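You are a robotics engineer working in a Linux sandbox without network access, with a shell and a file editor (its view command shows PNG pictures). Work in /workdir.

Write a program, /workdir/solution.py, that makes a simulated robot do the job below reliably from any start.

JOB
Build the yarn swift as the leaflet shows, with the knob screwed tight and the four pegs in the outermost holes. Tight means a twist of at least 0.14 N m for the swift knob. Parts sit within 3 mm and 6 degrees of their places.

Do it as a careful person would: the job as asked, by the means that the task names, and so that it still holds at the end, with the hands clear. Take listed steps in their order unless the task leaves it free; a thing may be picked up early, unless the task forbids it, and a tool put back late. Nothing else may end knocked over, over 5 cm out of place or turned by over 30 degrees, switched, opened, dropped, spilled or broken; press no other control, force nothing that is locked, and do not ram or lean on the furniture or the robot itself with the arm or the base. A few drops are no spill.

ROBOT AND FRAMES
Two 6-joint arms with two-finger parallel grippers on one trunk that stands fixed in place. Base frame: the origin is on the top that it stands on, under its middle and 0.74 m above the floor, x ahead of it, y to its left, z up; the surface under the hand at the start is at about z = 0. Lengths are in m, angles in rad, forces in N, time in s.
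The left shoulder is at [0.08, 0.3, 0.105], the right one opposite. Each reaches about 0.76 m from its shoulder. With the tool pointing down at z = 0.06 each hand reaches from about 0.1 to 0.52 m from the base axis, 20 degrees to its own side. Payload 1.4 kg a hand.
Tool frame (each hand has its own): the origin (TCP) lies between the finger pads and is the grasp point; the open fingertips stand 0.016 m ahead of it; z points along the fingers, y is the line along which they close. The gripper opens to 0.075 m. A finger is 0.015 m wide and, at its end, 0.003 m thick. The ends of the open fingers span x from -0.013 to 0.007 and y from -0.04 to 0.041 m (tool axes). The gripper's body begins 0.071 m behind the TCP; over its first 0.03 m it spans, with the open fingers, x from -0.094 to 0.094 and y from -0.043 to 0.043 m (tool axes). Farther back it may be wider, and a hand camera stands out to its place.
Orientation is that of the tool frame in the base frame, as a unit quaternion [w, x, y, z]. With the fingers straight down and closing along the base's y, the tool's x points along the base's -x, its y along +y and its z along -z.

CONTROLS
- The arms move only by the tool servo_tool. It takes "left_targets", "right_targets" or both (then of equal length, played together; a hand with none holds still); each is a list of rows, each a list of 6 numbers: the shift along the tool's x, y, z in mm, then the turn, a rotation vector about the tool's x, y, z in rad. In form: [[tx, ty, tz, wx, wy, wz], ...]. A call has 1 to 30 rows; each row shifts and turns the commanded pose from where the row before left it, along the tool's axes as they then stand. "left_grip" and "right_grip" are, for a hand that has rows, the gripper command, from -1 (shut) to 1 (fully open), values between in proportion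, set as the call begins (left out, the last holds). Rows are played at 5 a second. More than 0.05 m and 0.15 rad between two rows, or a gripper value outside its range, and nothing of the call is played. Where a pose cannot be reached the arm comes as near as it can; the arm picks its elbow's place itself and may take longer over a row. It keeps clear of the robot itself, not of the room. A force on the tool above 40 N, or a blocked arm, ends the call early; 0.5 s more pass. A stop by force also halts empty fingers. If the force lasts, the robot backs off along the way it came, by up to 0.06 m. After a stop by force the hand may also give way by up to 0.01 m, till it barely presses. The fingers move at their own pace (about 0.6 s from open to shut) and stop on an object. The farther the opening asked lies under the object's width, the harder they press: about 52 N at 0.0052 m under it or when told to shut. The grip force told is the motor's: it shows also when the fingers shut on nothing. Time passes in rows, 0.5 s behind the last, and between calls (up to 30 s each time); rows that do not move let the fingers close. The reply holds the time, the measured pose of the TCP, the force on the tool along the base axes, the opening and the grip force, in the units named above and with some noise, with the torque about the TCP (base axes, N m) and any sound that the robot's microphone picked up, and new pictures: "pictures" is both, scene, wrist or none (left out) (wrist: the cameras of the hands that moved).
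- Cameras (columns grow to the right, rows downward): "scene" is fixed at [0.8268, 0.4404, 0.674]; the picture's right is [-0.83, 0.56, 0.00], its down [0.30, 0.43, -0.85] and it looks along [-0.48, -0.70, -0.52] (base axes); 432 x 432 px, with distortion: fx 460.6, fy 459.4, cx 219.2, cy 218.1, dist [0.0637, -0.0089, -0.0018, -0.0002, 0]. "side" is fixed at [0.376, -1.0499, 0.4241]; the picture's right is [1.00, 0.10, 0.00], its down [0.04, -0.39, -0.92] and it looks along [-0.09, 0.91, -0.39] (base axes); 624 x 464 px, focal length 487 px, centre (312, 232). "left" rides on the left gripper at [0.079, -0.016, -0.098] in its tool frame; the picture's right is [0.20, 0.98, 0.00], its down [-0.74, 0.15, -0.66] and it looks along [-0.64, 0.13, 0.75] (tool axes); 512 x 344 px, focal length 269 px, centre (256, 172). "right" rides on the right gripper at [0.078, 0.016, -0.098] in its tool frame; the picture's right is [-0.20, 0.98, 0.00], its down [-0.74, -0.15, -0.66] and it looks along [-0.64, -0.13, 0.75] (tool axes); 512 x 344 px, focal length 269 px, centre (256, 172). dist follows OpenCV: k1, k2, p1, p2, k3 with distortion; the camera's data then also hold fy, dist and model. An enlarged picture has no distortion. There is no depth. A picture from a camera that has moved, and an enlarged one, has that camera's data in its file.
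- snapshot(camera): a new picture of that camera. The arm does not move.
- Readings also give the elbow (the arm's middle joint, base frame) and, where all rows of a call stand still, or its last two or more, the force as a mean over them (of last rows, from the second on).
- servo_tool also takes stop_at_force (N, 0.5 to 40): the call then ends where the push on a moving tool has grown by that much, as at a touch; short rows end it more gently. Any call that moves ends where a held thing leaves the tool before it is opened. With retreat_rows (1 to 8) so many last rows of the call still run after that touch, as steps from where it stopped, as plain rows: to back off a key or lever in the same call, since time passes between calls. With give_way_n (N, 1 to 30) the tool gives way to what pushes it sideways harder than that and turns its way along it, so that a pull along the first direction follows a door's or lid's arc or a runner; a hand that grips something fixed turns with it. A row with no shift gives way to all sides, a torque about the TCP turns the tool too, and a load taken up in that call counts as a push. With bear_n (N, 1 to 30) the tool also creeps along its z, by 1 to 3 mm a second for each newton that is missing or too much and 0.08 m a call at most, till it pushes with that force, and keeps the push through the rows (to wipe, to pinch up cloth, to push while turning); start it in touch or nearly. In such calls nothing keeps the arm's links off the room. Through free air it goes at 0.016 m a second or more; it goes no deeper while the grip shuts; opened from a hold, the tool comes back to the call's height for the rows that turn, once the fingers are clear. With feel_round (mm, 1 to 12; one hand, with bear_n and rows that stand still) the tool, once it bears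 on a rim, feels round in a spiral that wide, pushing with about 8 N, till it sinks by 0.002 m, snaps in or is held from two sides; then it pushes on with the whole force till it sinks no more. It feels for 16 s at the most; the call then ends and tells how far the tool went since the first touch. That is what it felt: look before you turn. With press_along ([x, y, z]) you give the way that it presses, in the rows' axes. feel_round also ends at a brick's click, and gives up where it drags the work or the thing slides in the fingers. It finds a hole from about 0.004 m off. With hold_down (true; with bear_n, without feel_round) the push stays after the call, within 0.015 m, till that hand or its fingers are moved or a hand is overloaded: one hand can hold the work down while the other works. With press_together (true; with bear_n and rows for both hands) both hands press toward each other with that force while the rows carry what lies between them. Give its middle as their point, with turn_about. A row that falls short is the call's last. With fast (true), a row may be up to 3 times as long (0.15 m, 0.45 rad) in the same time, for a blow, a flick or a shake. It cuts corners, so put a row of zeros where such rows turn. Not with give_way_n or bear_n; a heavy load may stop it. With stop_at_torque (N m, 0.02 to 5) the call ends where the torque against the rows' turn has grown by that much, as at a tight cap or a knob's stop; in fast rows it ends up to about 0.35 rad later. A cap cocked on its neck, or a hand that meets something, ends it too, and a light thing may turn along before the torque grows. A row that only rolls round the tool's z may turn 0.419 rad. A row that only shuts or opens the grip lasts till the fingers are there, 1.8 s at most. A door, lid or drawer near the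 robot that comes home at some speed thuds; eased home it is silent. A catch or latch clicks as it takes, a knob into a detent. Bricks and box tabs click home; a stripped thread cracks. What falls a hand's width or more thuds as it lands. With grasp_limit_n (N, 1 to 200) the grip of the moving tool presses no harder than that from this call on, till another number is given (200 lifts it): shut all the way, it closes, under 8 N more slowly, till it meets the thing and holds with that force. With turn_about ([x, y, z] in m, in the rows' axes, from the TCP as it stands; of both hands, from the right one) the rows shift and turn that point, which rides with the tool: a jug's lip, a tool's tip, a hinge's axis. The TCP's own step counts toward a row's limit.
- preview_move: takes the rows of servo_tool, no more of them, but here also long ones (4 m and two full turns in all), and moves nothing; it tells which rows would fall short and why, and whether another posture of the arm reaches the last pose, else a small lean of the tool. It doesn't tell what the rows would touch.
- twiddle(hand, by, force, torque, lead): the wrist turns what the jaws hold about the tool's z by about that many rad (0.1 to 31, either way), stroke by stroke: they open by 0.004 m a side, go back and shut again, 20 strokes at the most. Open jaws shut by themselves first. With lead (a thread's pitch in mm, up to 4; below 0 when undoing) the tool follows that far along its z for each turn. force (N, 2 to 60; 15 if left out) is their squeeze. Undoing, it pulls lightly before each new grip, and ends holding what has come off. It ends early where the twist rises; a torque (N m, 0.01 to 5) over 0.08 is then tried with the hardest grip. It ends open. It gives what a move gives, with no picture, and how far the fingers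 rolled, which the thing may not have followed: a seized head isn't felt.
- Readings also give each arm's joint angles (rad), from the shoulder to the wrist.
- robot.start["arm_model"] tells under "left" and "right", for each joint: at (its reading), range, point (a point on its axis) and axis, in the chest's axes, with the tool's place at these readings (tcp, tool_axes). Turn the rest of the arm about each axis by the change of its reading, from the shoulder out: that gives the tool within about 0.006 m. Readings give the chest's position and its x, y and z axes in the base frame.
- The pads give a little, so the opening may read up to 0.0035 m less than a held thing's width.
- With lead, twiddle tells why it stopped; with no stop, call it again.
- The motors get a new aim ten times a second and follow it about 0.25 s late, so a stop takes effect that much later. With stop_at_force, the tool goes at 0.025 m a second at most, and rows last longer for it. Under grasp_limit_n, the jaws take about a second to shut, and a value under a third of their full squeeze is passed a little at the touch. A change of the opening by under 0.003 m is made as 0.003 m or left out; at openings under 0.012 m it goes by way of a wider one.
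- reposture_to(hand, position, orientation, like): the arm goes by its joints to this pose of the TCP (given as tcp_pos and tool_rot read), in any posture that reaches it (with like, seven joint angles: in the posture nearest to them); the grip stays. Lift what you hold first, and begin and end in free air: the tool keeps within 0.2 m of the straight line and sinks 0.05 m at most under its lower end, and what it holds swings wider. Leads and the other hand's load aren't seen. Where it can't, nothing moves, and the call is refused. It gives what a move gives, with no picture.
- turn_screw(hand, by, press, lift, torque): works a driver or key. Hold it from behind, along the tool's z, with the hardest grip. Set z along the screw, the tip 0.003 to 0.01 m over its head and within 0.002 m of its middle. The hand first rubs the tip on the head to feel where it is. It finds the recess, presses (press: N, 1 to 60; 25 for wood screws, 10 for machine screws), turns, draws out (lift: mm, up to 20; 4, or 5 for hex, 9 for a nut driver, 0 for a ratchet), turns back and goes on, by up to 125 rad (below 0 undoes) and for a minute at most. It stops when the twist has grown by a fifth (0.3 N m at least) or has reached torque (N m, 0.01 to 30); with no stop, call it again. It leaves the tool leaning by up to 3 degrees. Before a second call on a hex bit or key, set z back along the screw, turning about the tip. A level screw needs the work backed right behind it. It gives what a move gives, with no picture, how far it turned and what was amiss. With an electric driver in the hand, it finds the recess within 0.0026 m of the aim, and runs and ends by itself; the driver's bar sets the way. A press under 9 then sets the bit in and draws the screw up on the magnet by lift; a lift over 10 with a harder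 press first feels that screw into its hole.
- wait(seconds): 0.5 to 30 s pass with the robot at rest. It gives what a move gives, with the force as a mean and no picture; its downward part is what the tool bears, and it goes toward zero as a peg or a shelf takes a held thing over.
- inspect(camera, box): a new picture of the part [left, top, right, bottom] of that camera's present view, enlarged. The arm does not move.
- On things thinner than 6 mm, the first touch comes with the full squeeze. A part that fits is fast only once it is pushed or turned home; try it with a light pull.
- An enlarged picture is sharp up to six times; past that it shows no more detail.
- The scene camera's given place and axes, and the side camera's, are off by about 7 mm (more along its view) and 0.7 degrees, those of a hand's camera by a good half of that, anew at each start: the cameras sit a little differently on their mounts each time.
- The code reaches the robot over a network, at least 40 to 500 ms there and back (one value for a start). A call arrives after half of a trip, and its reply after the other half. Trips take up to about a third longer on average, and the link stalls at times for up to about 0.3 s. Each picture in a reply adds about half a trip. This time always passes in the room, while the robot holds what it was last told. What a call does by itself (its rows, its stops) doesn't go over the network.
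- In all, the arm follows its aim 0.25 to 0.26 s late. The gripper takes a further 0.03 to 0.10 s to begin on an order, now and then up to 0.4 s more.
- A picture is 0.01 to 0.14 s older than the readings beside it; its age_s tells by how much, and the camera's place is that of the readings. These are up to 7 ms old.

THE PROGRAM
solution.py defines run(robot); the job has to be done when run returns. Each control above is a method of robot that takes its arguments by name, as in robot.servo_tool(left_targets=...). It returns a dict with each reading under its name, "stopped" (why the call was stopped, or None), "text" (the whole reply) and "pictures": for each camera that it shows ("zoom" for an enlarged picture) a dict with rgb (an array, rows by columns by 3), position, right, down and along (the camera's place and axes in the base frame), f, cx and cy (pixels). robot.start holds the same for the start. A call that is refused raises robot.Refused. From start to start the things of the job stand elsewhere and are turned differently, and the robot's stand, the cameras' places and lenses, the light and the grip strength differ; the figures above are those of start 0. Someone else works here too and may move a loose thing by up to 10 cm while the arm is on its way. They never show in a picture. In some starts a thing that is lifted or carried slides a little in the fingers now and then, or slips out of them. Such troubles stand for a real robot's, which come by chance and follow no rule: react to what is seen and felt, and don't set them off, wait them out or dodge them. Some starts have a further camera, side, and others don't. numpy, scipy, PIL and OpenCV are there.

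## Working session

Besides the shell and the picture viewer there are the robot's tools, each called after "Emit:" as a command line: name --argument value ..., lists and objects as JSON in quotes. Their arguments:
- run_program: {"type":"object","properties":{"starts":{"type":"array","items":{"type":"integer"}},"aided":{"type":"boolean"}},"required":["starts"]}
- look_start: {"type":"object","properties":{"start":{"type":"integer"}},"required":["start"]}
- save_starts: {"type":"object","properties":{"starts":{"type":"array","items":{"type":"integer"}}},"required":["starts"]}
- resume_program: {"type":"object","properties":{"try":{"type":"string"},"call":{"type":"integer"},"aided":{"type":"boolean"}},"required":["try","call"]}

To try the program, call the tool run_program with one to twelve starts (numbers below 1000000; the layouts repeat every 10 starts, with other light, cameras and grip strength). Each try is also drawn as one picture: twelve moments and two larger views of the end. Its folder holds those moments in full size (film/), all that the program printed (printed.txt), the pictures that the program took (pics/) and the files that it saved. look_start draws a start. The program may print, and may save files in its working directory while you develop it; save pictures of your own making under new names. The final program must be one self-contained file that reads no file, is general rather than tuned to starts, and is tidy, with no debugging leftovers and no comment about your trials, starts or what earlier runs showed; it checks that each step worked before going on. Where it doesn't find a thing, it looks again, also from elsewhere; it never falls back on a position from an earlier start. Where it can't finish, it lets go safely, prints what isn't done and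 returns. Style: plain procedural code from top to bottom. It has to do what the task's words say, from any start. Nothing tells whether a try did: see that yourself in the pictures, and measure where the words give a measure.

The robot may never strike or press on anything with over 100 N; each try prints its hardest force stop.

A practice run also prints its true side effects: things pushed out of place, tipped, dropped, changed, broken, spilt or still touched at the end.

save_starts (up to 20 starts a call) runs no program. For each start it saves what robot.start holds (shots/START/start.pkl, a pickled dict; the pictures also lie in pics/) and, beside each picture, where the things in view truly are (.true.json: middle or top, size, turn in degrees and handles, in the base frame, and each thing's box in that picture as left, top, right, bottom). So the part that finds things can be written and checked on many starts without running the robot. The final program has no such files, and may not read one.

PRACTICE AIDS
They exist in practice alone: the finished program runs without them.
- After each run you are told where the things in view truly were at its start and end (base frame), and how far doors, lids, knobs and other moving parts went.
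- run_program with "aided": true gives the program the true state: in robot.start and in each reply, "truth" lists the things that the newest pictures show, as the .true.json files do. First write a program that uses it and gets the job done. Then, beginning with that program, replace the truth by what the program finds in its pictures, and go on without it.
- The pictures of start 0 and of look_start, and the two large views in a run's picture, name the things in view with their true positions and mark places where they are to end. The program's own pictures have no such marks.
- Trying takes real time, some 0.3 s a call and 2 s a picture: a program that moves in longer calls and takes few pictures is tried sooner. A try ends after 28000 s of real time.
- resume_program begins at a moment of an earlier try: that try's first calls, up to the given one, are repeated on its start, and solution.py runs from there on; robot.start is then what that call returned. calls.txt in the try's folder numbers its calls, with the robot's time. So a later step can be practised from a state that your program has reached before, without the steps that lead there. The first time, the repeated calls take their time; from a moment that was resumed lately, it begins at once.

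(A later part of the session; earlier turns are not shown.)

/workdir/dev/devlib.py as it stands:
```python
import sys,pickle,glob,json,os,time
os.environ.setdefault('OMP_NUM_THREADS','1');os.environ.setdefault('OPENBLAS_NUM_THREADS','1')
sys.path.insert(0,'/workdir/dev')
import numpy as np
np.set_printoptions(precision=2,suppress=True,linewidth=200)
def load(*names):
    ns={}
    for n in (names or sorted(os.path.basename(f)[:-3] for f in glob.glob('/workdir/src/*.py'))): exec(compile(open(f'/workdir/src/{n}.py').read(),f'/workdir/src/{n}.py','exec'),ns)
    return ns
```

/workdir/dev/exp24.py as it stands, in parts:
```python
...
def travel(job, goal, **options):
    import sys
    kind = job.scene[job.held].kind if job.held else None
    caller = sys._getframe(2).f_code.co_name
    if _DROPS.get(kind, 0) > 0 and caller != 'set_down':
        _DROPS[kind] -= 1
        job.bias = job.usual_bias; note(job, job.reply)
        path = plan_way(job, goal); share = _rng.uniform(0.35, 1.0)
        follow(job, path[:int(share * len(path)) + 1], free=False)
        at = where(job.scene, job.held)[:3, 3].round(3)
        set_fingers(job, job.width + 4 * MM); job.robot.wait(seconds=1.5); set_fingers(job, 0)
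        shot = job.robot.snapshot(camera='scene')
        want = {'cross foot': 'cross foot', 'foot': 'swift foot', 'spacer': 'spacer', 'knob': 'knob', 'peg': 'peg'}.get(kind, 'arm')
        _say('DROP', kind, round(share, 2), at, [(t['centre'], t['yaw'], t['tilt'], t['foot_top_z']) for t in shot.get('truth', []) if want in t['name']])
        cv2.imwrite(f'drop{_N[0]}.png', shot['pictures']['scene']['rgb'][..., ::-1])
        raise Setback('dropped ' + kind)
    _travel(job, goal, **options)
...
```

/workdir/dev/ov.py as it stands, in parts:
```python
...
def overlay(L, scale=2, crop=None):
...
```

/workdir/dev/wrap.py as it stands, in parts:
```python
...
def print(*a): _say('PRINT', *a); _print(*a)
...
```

```bash
cd /workdir && grep -H "DROP\|left the tool" runs/040*/log.txt | grep -v PRINT | cut -c1-230 | sed 's/runs.040_//; s/.log.txt//'; python - <<'E'
import glob, cv2, numpy as np
fs=sorted(glob.glob('/workdir/runs/040*/drop*.png'), key=lambda f:(f.split('/')[-2], int(f.split('drop')[1][:-4])))
ims=[]
for f in fs:
    im=cv2.resize(cv2.imread(f)[150:370,110:330],None,fx=1.5,fy=1.5,interpolation=cv2.INTER_CUBIC); cv2.putText(im,f[18:],(3,14),0,.45,(0,255,255),1); ims.append(im)
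while len(ims)%4: ims.append(0*ims[0])
cv2.imwrite('/tmp/o.png',np.vstack([np.hstack(ims[i:i+4]) for i in range(0,len(ims),4)]))
E
```

```text
start0:   STOP servo_tool stopped in row 9 (right hand): the held thing left the tool; the commanded pose is now the measured one
start0:DROP cross foot 0.89 [ 0.23 -0.33  0.08] [([0.243, -0.346, 0.038], -132.0, 0, [0.028, 0.048])]
start1:DROP cross foot 0.56 [ 0.28 -0.4   0.08] [([0.32, -0.36, 0.037], 157.0, 1, [0.026, 0.048])]
start2:DROP cross foot 0.57 [ 0.25 -0.42  0.08] [([0.258, -0.423, 0.037], 160.0, 179, [0.026, 0.048])]
start2:DROP cross foot 0.71 [ 0.26 -0.34  0.08] [([0.223, -0.392, 0.033], 153.0, 8, [0.008, 0.057])]
start3:DROP cross foot 0.44 [ 0.29 -0.46  0.07] [([0.291, -0.464, 0.034], -164.0, 178, [0.02, 0.048])]
start3:DROP cross foot 0.81 [ 0.26 -0.33  0.08] [([0.267, -0.348, 0.038], -148.0, 0, [0.028, 0.048])]
start4:DROP cross foot 0.42 [ 0.28 -0.45  0.06] [([0.275, -0.458, 0.034], -166.0, 178, [0.02, 0.047])]
start4:DROP cross foot 0.88 [ 0.24 -0.32  0.08] [([0.228, -0.318, 0.036], -135.0, 90, [0.018, 0.054])]
start5:DROP cross foot 0.57 [ 0.26 -0.42  0.08] [([0.258, -0.421, 0.037], 159.0, 179, [0.026, 0.048])]
start5:DROP cross foot 0.54 [ 0.29 -0.39  0.08] [([0.29, -0.392, 0.037], 147.0, 179, [0.026, 0.048])]
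start5:DROP lower arm 0.66 [ 0.35 -0.3   0.07] [([0.35, -0.293, 0.036], 65.0, 0, [0.026, 0.047]), ([0.426, -0.285, 0.017], 90.0, 180, [0.008, 0.026])]
start5:DROP lower arm 0.91 [ 0.24 -0.3   0.08] [([0.235, -0.299, 0.072], 49.0, 29, [0.008, 0.136]), ([0.426, -0.285, 0.017], 90.0, 180, [0.008, 0.026])]
```

View /tmp/o.png

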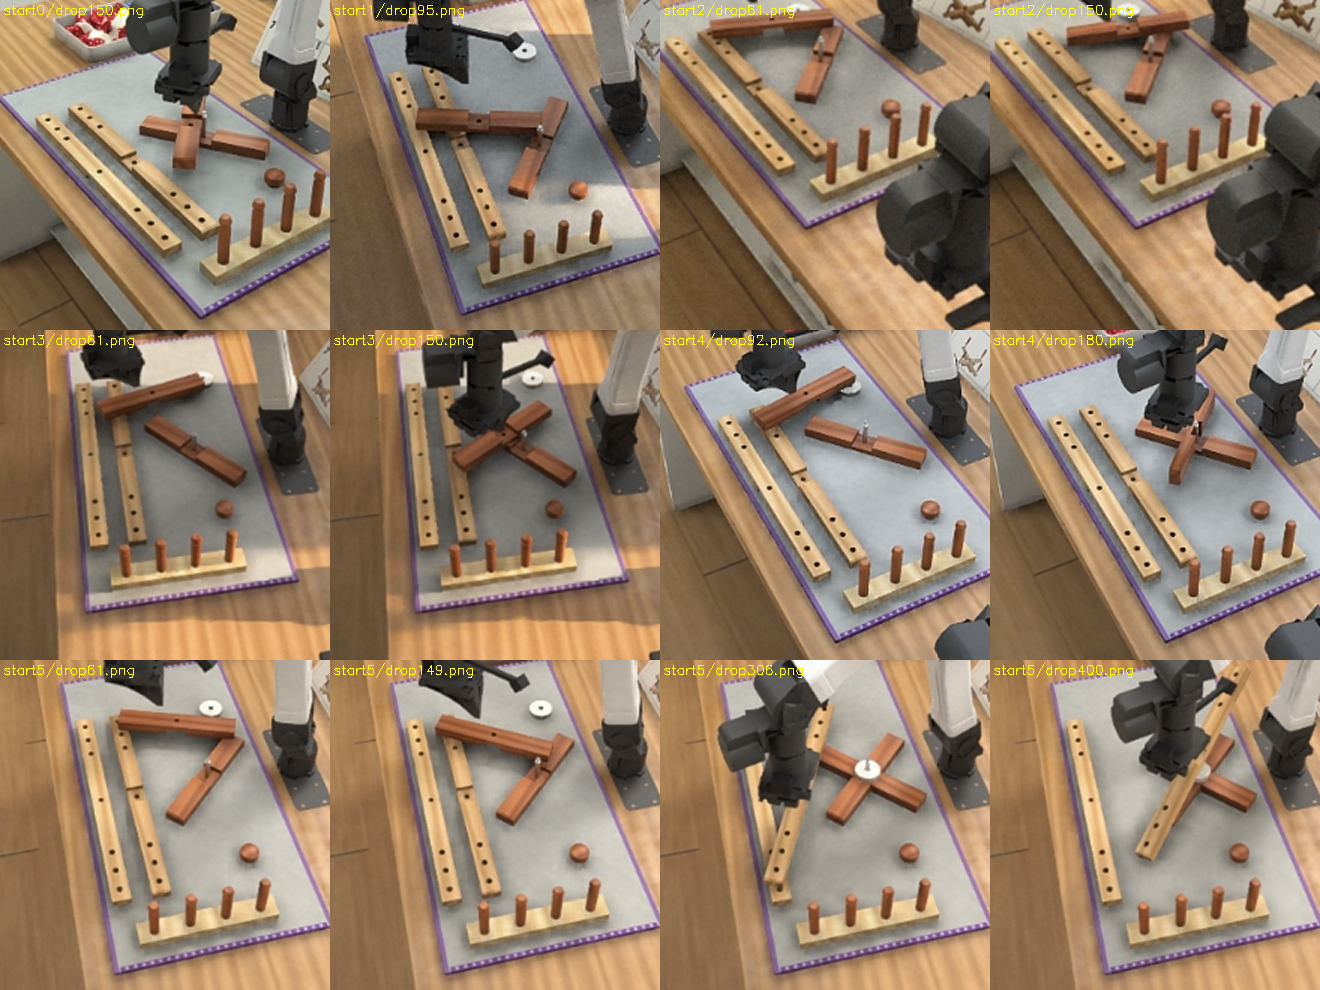

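```bash
cd /workdir && sed -i "s/^_DROPS = .*/_DROPS = {'spacer': 1, 'lower arm': 1, 'upper arm': 2, 'knob': 2}/; s/share = _rng.uniform(0.35, 1.0)/share = _rng.uniform(0.35, 0.78 if kind in ARMS else 0.9)/; s/^def start_knob.*/def comes_along(job): raise SystemError('end of experiment')/" dev/exp24.py && cat src/*.py dev/exp24.py dev/wrap.py > solution.py
```

```text
(no output)
```

Emit:
run_program --starts '[6,7,8,9,10,11]' --aided true

```text
start 6: the program ran to its end; ended at 813 s after 275 calls; force stops 0; side effects: none; picture: runs/041_start6/film.png
truly, at the start (base frame, m): swift foot middle [0.233, -0.35, 0.038], turned 90.0 degrees; cross foot middle [0.258, -0.59, 0.018], turned -180.0 degrees; nylon spacer middle [0.178, -0.515, 0.014], turned -90.0 degrees; swift arm middle [0.363, -0.335, 0.017], turned 90.0 degrees; swift arm middle [0.426, -0.335, 0.017], turned 90.0 degrees; yarn peg middle [0.388, -0.075, 0.056], turned -90.0 degrees; yarn peg middle [0.333, -0.075, 0.056], turned -90.0 degrees; yarn peg middle [0.278, -0.075, 0.056], turned -90.0 degrees; yarn peg middle [0.223, -0.075, 0.056], turned -90.0 degrees; swift knob middle [0.208, -0.175, 0.02], turned -90.0 degrees; swift parts board middle [0.288, -0.35, 0.013], turned 90.0 degrees
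truly, at the end (base frame, m): swift foot middle [0.232, -0.321, 0.038], turned 130.0 degrees; cross foot middle [0.232, -0.321, 0.018], turned -140.0 degrees; nylon spacer middle [0.306, -0.418, 0.026], turned -59.0 degrees; swift arm middle [0.363, -0.335, 0.017], turned 90.0 degrees; swift arm middle [0.426, -0.335, 0.017], turned 90.0 degrees; yarn peg middle [0.388, -0.075, 0.056], turned -90.0 degrees; yarn peg middle [0.333, -0.075, 0.056], turned -90.0 degrees; yarn peg middle [0.278, -0.075, 0.056], turned -90.0 degrees; yarn peg middle [0.223, -0.075, 0.056], turned -90.0 degrees; swift knob middle [0.208, -0.175, 0.02], turned -90.0 degrees; yarn swift leaflet middle [-0.141, -0.301, 0.133], turned 92.0 degrees; swift parts board middle [0.288, -0.35, 0.013], turned 90.0 degrees; red napkin middle [0.155, -0.774, 0.022], its own corners [[0.244, -0.859, 0.019], [0.245, -0.694, 0.004], [0.076, -0.693, 0.031], [0.08, -0.859, 0.039]], 42% lying open; napkin tray middle [0.073, -0.775, 0.02], turned 90.0 degrees; blue napkin middle [-0.01, -0.777, 0.021], its own corners [[0.064, -0.859, 0.004], [0.067, -0.695, 0.042], [-0.095, -0.691, 0.029], [-0.075, -0.859, 0.004]], 40% lying open
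dropped spacer
the spacer is not to be seen
the spacer is not to be seen
the spacer is not to be seen
the spacer is not to be seen
the spacer is not to be seen
the spacer is not to be seen
a pose is out of reach
not done: the spacer is not on the swift; the lower arm is not on the swift; the upper arm is not on the swift; the knob is not on the swift; the peg 1 is not on the swift; the peg 2 is not on the swift; the peg 3 is not on the swift; the peg 4 is not on the swift; the knob is not tight

start 7: the program ran to its end; ended at 970 s after 285 calls; force stops 0; side effects: none; picture: runs/041_start7/film.png
truly, at the start (base frame, m): swift foot middle [0.233, -0.3, 0.038], turned 90.0 degrees; cross foot middle [0.258, -0.54, 0.018], turned 180.0 degrees; nylon spacer middle [0.178, -0.465, 0.014], turned -90.0 degrees; swift arm middle [0.363, -0.285, 0.017], turned 90.0 degrees; swift arm middle [0.426, -0.285, 0.017], turned 90.0 degrees; yarn peg middle [0.388, -0.025, 0.056], turned -90.0 degrees; yarn peg middle [0.333, -0.025, 0.056], turned -90.0 degrees; yarn peg middle [0.278, -0.025, 0.056], turned -90.0 degrees; yarn peg middle [0.223, -0.025, 0.056], turned -90.0 degrees; swift knob middle [0.208, -0.125, 0.02], turned -90.0 degrees; swift parts board middle [0.288, -0.3, 0.013], turned 90.0 degrees
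truly, at the end (base frame, m): swift foot middle [0.23, -0.286, 0.038], turned 50.0 degrees; cross foot middle [0.23, -0.286, 0.018], turned 140.0 degrees; nylon spacer middle [0.352, -0.439, 0.032], turned -65.0 degrees; swift arm middle [0.363, -0.285, 0.017], turned 90.0 degrees; swift arm middle [0.426, -0.285, 0.017], turned 90.0 degrees; yarn peg middle [0.388, -0.025, 0.056], turned -90.0 degrees; yarn peg middle [0.333, -0.025, 0.056], turned -90.0 degrees; yarn peg middle [0.278, -0.025, 0.056], turned -90.0 degrees; yarn peg middle [0.223, -0.025, 0.056], turned -90.0 degrees; swift knob middle [0.208, -0.125, 0.02], turned -90.0 degrees; swift parts board middle [0.288, -0.3, 0.013], turned 90.0 degrees; yarn swift leaflet middle [-0.137, -0.278, 0.133], turned 82.0 degrees
dropped spacer
the spacer is not to be seen
the spacer is not to be seen
the spacer is not to be seen
the spacer is not to be seen
the spacer is not to be seen
the spacer is not to be seen
the spacer is not to be seen
not done: the spacer is not on the swift; the lower arm is not on the swift; the upper arm is not on the swift; the knob is not on the swift; the peg 1 is not on the swift; the peg 2 is not on the swift; the peg 3 is not on the swift; the peg 4 is not on the swift; the knob is not tight

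start 8: the program ran to its end; ended at 992 s after 302 calls; force stops 0; side effects: none; picture: runs/041_start8/film.png
truly, at the start (base frame, m): swift foot middle [0.233, -0.3, 0.038], turned 90.0 degrees; cross foot middle [0.258, -0.54, 0.018], turned -180.0 degrees; nylon spacer middle [0.178, -0.465, 0.014], turned -90.0 degrees; swift arm middle [0.363, -0.285, 0.017], turned 90.0 degrees; swift arm middle [0.426, -0.285, 0.017], turned 90.0 degrees; yarn peg middle [0.388, -0.025, 0.056], turned -90.0 degrees; yarn peg middle [0.333, -0.025, 0.056], turned -90.0 degrees; yarn peg middle [0.278, -0.025, 0.056], turned -90.0 degrees; yarn peg middle [0.223, -0.025, 0.056], turned -90.0 degrees; swift knob middle [0.208, -0.125, 0.02], turned -90.0 degrees; swift parts board middle [0.288, -0.3, 0.013], turned 90.0 degrees
truly, at the end (base frame, m): swift foot middle [0.234, -0.299, 0.038], turned 45.0 degrees; cross foot middle [0.234, -0.299, 0.018], turned 135.0 degrees; nylon spacer middle [0.355, -0.455, 0.032], turned -61.0 degrees; swift arm middle [0.363, -0.285, 0.017], turned 90.0 degrees; swift arm middle [0.426, -0.285, 0.017], turned 90.0 degrees; yarn peg middle [0.388, -0.025, 0.056], turned -90.0 degrees; yarn peg middle [0.333, -0.025, 0.056], turned -90.0 degrees; yarn peg middle [0.278, -0.025, 0.056], turned -90.0 degrees; yarn peg middle [0.223, -0.025, 0.056], turned -90.0 degrees; swift knob middle [0.208, -0.125, 0.02], turned -90.0 degrees; swift parts board middle [0.288, -0.3, 0.013], turned 90.0 degrees; yarn swift leaflet middle [-0.14, -0.32, 0.133], turned 96.0 degrees
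dropped spacer
the spacer is not to be seen
the spacer is not to be seen
the spacer is not to be seen
the spacer is not to be seen
the spacer is not to be seen
the spacer is not to be seen
the spacer is not to be seen
not done: the spacer is not on the swift; the lower arm is not on the swift; the upper arm is not on the swift; the knob is not on the swift; the peg 1 is not on the swift; the peg 2 is not on the swift; the peg 3 is not on the swift; the peg 4 is not on the swift; the knob is not tight

start 9: the program ran to its end; ended at 818 s after 284 calls; force stops 0; side effects: none; picture: runs/041_start9/film.png
truly, at the start (base frame, m): swift foot middle [0.233, -0.35, 0.038], turned 90.0 degrees; cross foot middle [0.258, -0.59, 0.018], turned -180.0 degrees; nylon spacer middle [0.178, -0.515, 0.014], turned -90.0 degrees; swift arm middle [0.363, -0.335, 0.017], turned 90.0 degrees; swift arm middle [0.426, -0.335, 0.017], turned 90.0 degrees; yarn peg middle [0.388, -0.075, 0.056], turned -90.0 degrees; yarn peg middle [0.333, -0.075, 0.056], turned -90.0 degrees; yarn peg middle [0.278, -0.075, 0.056], turned -90.0 degrees; yarn peg middle [0.223, -0.075, 0.056], turned -90.0 degrees; swift knob middle [0.208, -0.175, 0.02], turned -90.0 degrees; swift parts board middle [0.288, -0.35, 0.013], turned 90.0 degrees
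truly, at the end (base frame, m): swift foot middle [0.236, -0.305, 0.038], turned 130.0 degrees; cross foot middle [0.236, -0.305, 0.018], turned -140.0 degrees; nylon spacer middle [0.328, -0.476, 0.023], turned -64.0 degrees; swift arm middle [0.363, -0.335, 0.017], turned 90.0 degrees; swift arm middle [0.426, -0.335, 0.017], turned 90.0 degrees; yarn peg middle [0.388, -0.075, 0.056], turned -90.0 degrees; yarn peg middle [0.333, -0.075, 0.056], turned -90.0 degrees; yarn peg middle [0.278, -0.075, 0.056], turned -90.0 degrees; yarn peg middle [0.223, -0.075, 0.056], turned -90.0 degrees; swift knob middle [0.208, -0.175, 0.02], turned -90.0 degrees; swift parts board middle [0.288, -0.35, 0.013], turned 90.0 degrees; yarn swift leaflet middle [-0.139, -0.279, 0.133], turned 88.0 degrees
dropped spacer
the spacer is not to be seen
the spacer is not to be seen
the spacer is not to be seen
the spacer is not to be seen
the spacer is not to be seen
the spacer is not to be seen
the spacer is not to be seen
not done: the spacer is not on the swift; the lower arm is not on the swift; the upper arm is not on the swift; the knob is not on the swift; the peg 1 is not on the swift; the peg 2 is not on the swift; the peg 3 is not on the swift; the peg 4 is not on the swift; the knob is not tight

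start 10: the program ran to its end; ended at 782 s after 286 calls; force stops 0; side effects: none; picture: runs/041_start10/film.png
truly, at the start (base frame, m): swift foot middle [0.233, -0.35, 0.038], turned 90.0 degrees; cross foot middle [0.258, -0.59, 0.018], turned -180.0 degrees; nylon spacer middle [0.178, -0.515, 0.014], turned -90.0 degrees; swift arm middle [0.363, -0.335, 0.017], turned 90.0 degrees; swift arm middle [0.426, -0.335, 0.017], turned 90.0 degrees; yarn peg middle [0.388, -0.075, 0.056], turned -90.0 degrees; yarn peg middle [0.333, -0.075, 0.056], turned -90.0 degrees; yarn peg middle [0.278, -0.075, 0.056], turned -90.0 degrees; yarn peg middle [0.223, -0.075, 0.056], turned -90.0 degrees; swift knob middle [0.208, -0.175, 0.02], turned -90.0 degrees; swift parts board middle [0.288, -0.35, 0.013], turned 90.0 degrees
truly, at the end (base frame, m): swift foot middle [0.234, -0.32, 0.038], turned 130.0 degrees; cross foot middle [0.234, -0.32, 0.018], turned -140.0 degrees; nylon spacer middle [0.33, -0.485, 0.023], turned -62.0 degrees; swift arm middle [0.363, -0.335, 0.017], turned 90.0 degrees; swift arm middle [0.426, -0.335, 0.017], turned 90.0 degrees; yarn peg middle [0.388, -0.075, 0.056], turned -90.0 degrees; yarn peg middle [0.333, -0.075, 0.056], turned -90.0 degrees; yarn peg middle [0.278, -0.075, 0.056], turned -90.0 degrees; yarn peg middle [0.223, -0.075, 0.056], turned -90.0 degrees; swift knob middle [0.208, -0.175, 0.02], turned -90.0 degrees; swift parts board middle [0.288, -0.35, 0.013], turned 90.0 degrees; yarn swift leaflet middle [-0.141, -0.308, 0.133], turned 95.0 degrees
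dropped spacer
the spacer is not to be seen
the spacer is not to be seen
the spacer is not to be seen
the spacer is not to be seen
the spacer is not to be seen
the spacer is not to be seen
the spacer is not to be seen
not done: the spacer is not on the swift; the lower arm is not on the swift; the upper arm is not on the swift; the knob is not on the swift; the peg 1 is not on the swift; the peg 2 is not on the swift; the peg 3 is not on the swift; the peg 4 is not on the swift; the knob is not tight

start 11: the program ran to its end; ended at 1424 s after 505 calls; force stops 0; side effects: none; picture: runs/041_start11/film.png
truly, at the start (base frame, m): swift foot middle [0.233, -0.35, 0.038], turned 90.0 degrees; cross foot middle [0.258, -0.59, 0.018], turned -180.0 degrees; nylon spacer middle [0.178, -0.515, 0.014], turned -90.0 degrees; swift arm middle [0.363, -0.335, 0.017], turned 90.0 degrees; swift arm middle [0.426, -0.335, 0.017], turned 90.0 degrees; yarn peg middle [0.388, -0.075, 0.056], turned -90.0 degrees; yarn peg middle [0.333, -0.075, 0.056], turned -90.0 degrees; yarn peg middle [0.278, -0.075, 0.056], turned -90.0 degrees; yarn peg middle [0.223, -0.075, 0.056], turned -90.0 degrees; swift knob middle [0.208, -0.175, 0.02], turned -90.0 degrees; swift parts board middle [0.288, -0.35, 0.013], turned 90.0 degrees
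truly, at the end (base frame, m): swift foot middle [0.234, -0.289, 0.038], turned 50.0 degrees; cross foot middle [0.234, -0.289, 0.018], turned 140.0 degrees; nylon spacer middle [0.234, -0.289, 0.034], turned -64.0 degrees; swift arm middle [0.353, -0.315, 0.023], turned 81.0 degrees; swift arm middle [0.427, -0.335, 0.017], turned 89.0 degrees; yarn peg middle [0.388, -0.075, 0.056], turned -90.0 degrees; yarn peg middle [0.333, -0.075, 0.056], turned -90.0 degrees; yarn peg middle [0.278, -0.075, 0.056], turned -90.0 degrees; yarn peg middle [0.223, -0.075, 0.056], turned -90.0 degrees; swift knob middle [0.208, -0.175, 0.02], turned -90.0 degrees; swift parts board middle [0.288, -0.35, 0.013], turned 90.0 degrees; yarn swift leaflet middle [-0.14, -0.317, 0.133], turned 96.0 degrees
dropped spacer
the spacer is not to be seen
the spacer is not to be seen
the spacer is not to be seen
dropped lower arm
the move was stopped: stopped in row 8 (right hand): the held thing left the tool; the commanded pose is now the measured one
the lower arm is not to be seen
the lower arm is not to be seen
the lower arm is not to be seen
the lower arm is not to be seen
the lower arm is not to be seen
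the lower arm is not to be seen
not done: the lower arm is not on the swift; the upper arm is not on the swift; the knob is not on the swift; the peg 1 is not on the swift; the peg 2 is not on the swift; the peg 3 is not on the swift; the peg 4 is not on the swift; the knob is not tight
```

```bash
cd /workdir && grep -H "DROP" runs/041*/log.txt | grep -v PRINT | cut -c1-200 | sed 's/runs.041_//; s/.log.txt//'; grep -v "^      weigh" runs/041_start11/log.txt | grep -A14 "DROP lower" | cut -c1-170; python - <<'E'
import pickle, numpy as np, cv2
import sys; sys.path.insert(0,'dev')
from ov import *
st, LOG, calls = pickle.load(open('runs/041_start11/log.pkl','rb'))
i=[i for i,c in enumerate(calls) if c[2].get('stopped')][0]
for n,k,r in calls[i-3:i+2]:
    print(n,len(k.get('right_targets',[])),r['clock'],r['right_tcp_pos'],r['right_width'],r['right_ft_force'],r['right_joint angles'],[(t['centre'],t['yaw'],t['tilt'],t['foot_top_z']) for t in r.get('truth') or [] if 'arm' in t['name']])
S=pickle.load(open('runs/041_start11/surv.pkl','rb'))[-1]
print([(t['centre'],t['yaw'],t['tilt'],t['foot_top_z']) for t in S['truth'] if 'arm' in t['name']])
ims=[overlay(L,1) for L in LOG[-3:]]+[S['views'][k].picture['rgb'][...,::-1] for k in (2,5,6)]
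cv2.imwrite('/tmp/o.png',np.vstack([np.hstack(ims[:3]),np.hstack(ims[3:])]))
E
```

```text
start10:DROP spacer 0.48 [ 0.32 -0.48  0.06] [([0.33, -0.485, 0.023], -62.0, 29, [0.004, 0.043])]
start11:DROP spacer 0.56 [ 0.33 -0.44  0.05] [([0.355, -0.443, 0.032], -55.0, 0, [0.026, 0.038])]
start11:DROP lower arm 0.36 [ 0.35 -0.33  0.07] [([0.372, -0.325, 0.017], 82.0, 0, [0.008, 0.026]), ([0.427, -0.335, 0.017], 89.0, 180, [0.008, 0.026])]
start6:DROP spacer 0.67 [ 0.31 -0.42  0.07] [([0.306, -0.418, 0.026], -59.0, 39, [0.006, 0.046])]
start7:DROP spacer 0.56 [ 0.34 -0.44  0.06] [([0.352, -0.439, 0.032], -65.0, 0, [0.026, 0.038])]
start8:DROP spacer 0.46 [ 0.34 -0.46  0.05] [([0.355, -0.455, 0.032], -61.0, 0, [0.026, 0.038])]
start9:DROP spacer 0.43 [ 0.32 -0.48  0.06] [([0.328, -0.476, 0.023], -64.0, 28, [0.003, 0.042])]
DROP lower arm 0.36 [ 0.35 -0.33  0.07] [([0.372, -0.325, 0.017], 82.0, 0, [0.008, 0.026]), ([0.427, -0.335, 0.017], 89.0, 180, [0.008, 0.026])]
PRINT dropped lower arm
SURVEY c 332 bias [  1.  -5.  17.  78. -19. -25.]
SURVEYED 10s [('board', None), ('foot', None), ('cross foot', 'foot'), ('spacer', 'foot'), ('rack', None), ('upper arm', None), ('knob', None), ('lower arm', None), ('peg
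#55 c337 reach_round<take<pick [None] w49.9 F[-5. -1. -1.] g[ -4.46  -0.03 -34.58   0.49   0.08   0.12]  
#56 c339 reach_round<take<pick [None] w49.9 F[-1.  1.  1.] g[ -2.42   0.64 -19.36   0.18   0.13  -0.12]  
#57 c343 take<pick<thread_on [None] w29.6 F[-1. -2.  4.] g[ 0.33  0.43 -0.74  0.07  0.16 -0.2 ]  
#58 c345 take<pick<thread_on [lower arm] w29.6 F[ 0. -2. -5.] g[ 0.09  0.35 -0.47  0.04  0.13 -0.16]  
   STOP servo_tool stopped in row 8 (right hand): the held thing left the tool; the commanded pose is now the measured one
PRINT the move was stopped: stopped in row 8 (right hand): the held thing left the tool; the commanded pose is now the measured one
SURVEY c 373 bias [ -1. -22.  34.  71. -17. -36.]
SURVEYED 24s [('board', None), ('foot', None), ('cross foot', 'foot'), ('spacer', 'foot'), ('rack', None), ('upper arm', None), ('knob', None), ('peg 1', 'rack'), ('peg 2
PRINT the lower arm is not to be seen
SURVEY c 399 bias [ -1. -18.  31.  69. -22. -41.]
SURVEYED 26s [('board', None), ('foot', None), ('cross foot', 'foot'), ('spacer', 'foot'), ('rack', None), ('upper arm', None), ('knob', None), ('peg 1', 'rack'), ('peg 2
servo_tool 1 864.6 [0.3771, -0.291, 0.0298] 0.0296 [-1.0, -1.5, 3.7] [0.08, 0.164, 0.0, 2.018, 0.843, 1.415, -1.33] [([0.372, -0.325, 0.017], 82.0, 0, [0.008, 0.026]), ([0.427, -0.335, 0.017], 89.0, 180, [0.008, 0.026])]
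servo_tool 7 866.7 [0.3732, -0.2905, 0.0449] 0.0296 [-0.1, -0.5, -4.0] [0.08, 0.152, 0.0, 1.965, 0.93, 1.412, -1.33] [([0.368, -0.324, 0.031], 82.0, 1, [0.021, 0.04]), ([0.427, -0.335, 0.017], 89.0, 180, [0.008, 0.026])]
servo_tool 1 867.5 [0.3733, -0.2905, 0.045] 0.0296 [0.5, -2.0, -5.0] [0.08, 0.152, 0.0, 1.965, 0.93, 1.412, -1.33] [([0.368, -0.324, 0.031], 82.0, 1, [0.021, 0.04]), ([0.427, -0.335, 0.017], 89.0, 180, [0.008, 0.026])]
servo_tool 23 870.8 [0.3952, -0.2708, 0.0774] 0.0 [1.0, -0.8, -0.3] [0.136, 0.199, 0.0, 1.78, 1.014, 1.438, -1.066] [([0.353, -0.315, 0.023], 81.0, 90, [0.008, 0.038]), ([0.427, -0.335, 0.017], 89.0, 180, [0.008, 0.026])]
servo_tool 3 872.1 [0.3952, -0.271, 0.0775] 0.014 [0.4, -0.1, 0.8] [0.134, 0.199, 0.0, 1.78, 1.014, 1.438, -1.068] [([0.353, -0.315, 0.023], 81.0, 90, [0.008, 0.038]), ([0.427, -0.335, 0.017], 89.0, 180, [0.008, 0.026])]
[([0.353, -0.315, 0.023], 81.0, 90, [0.008, 0.038]), ([0.427, -0.335, 0.017], 89.0, 180, [0.008, 0.026])]
```

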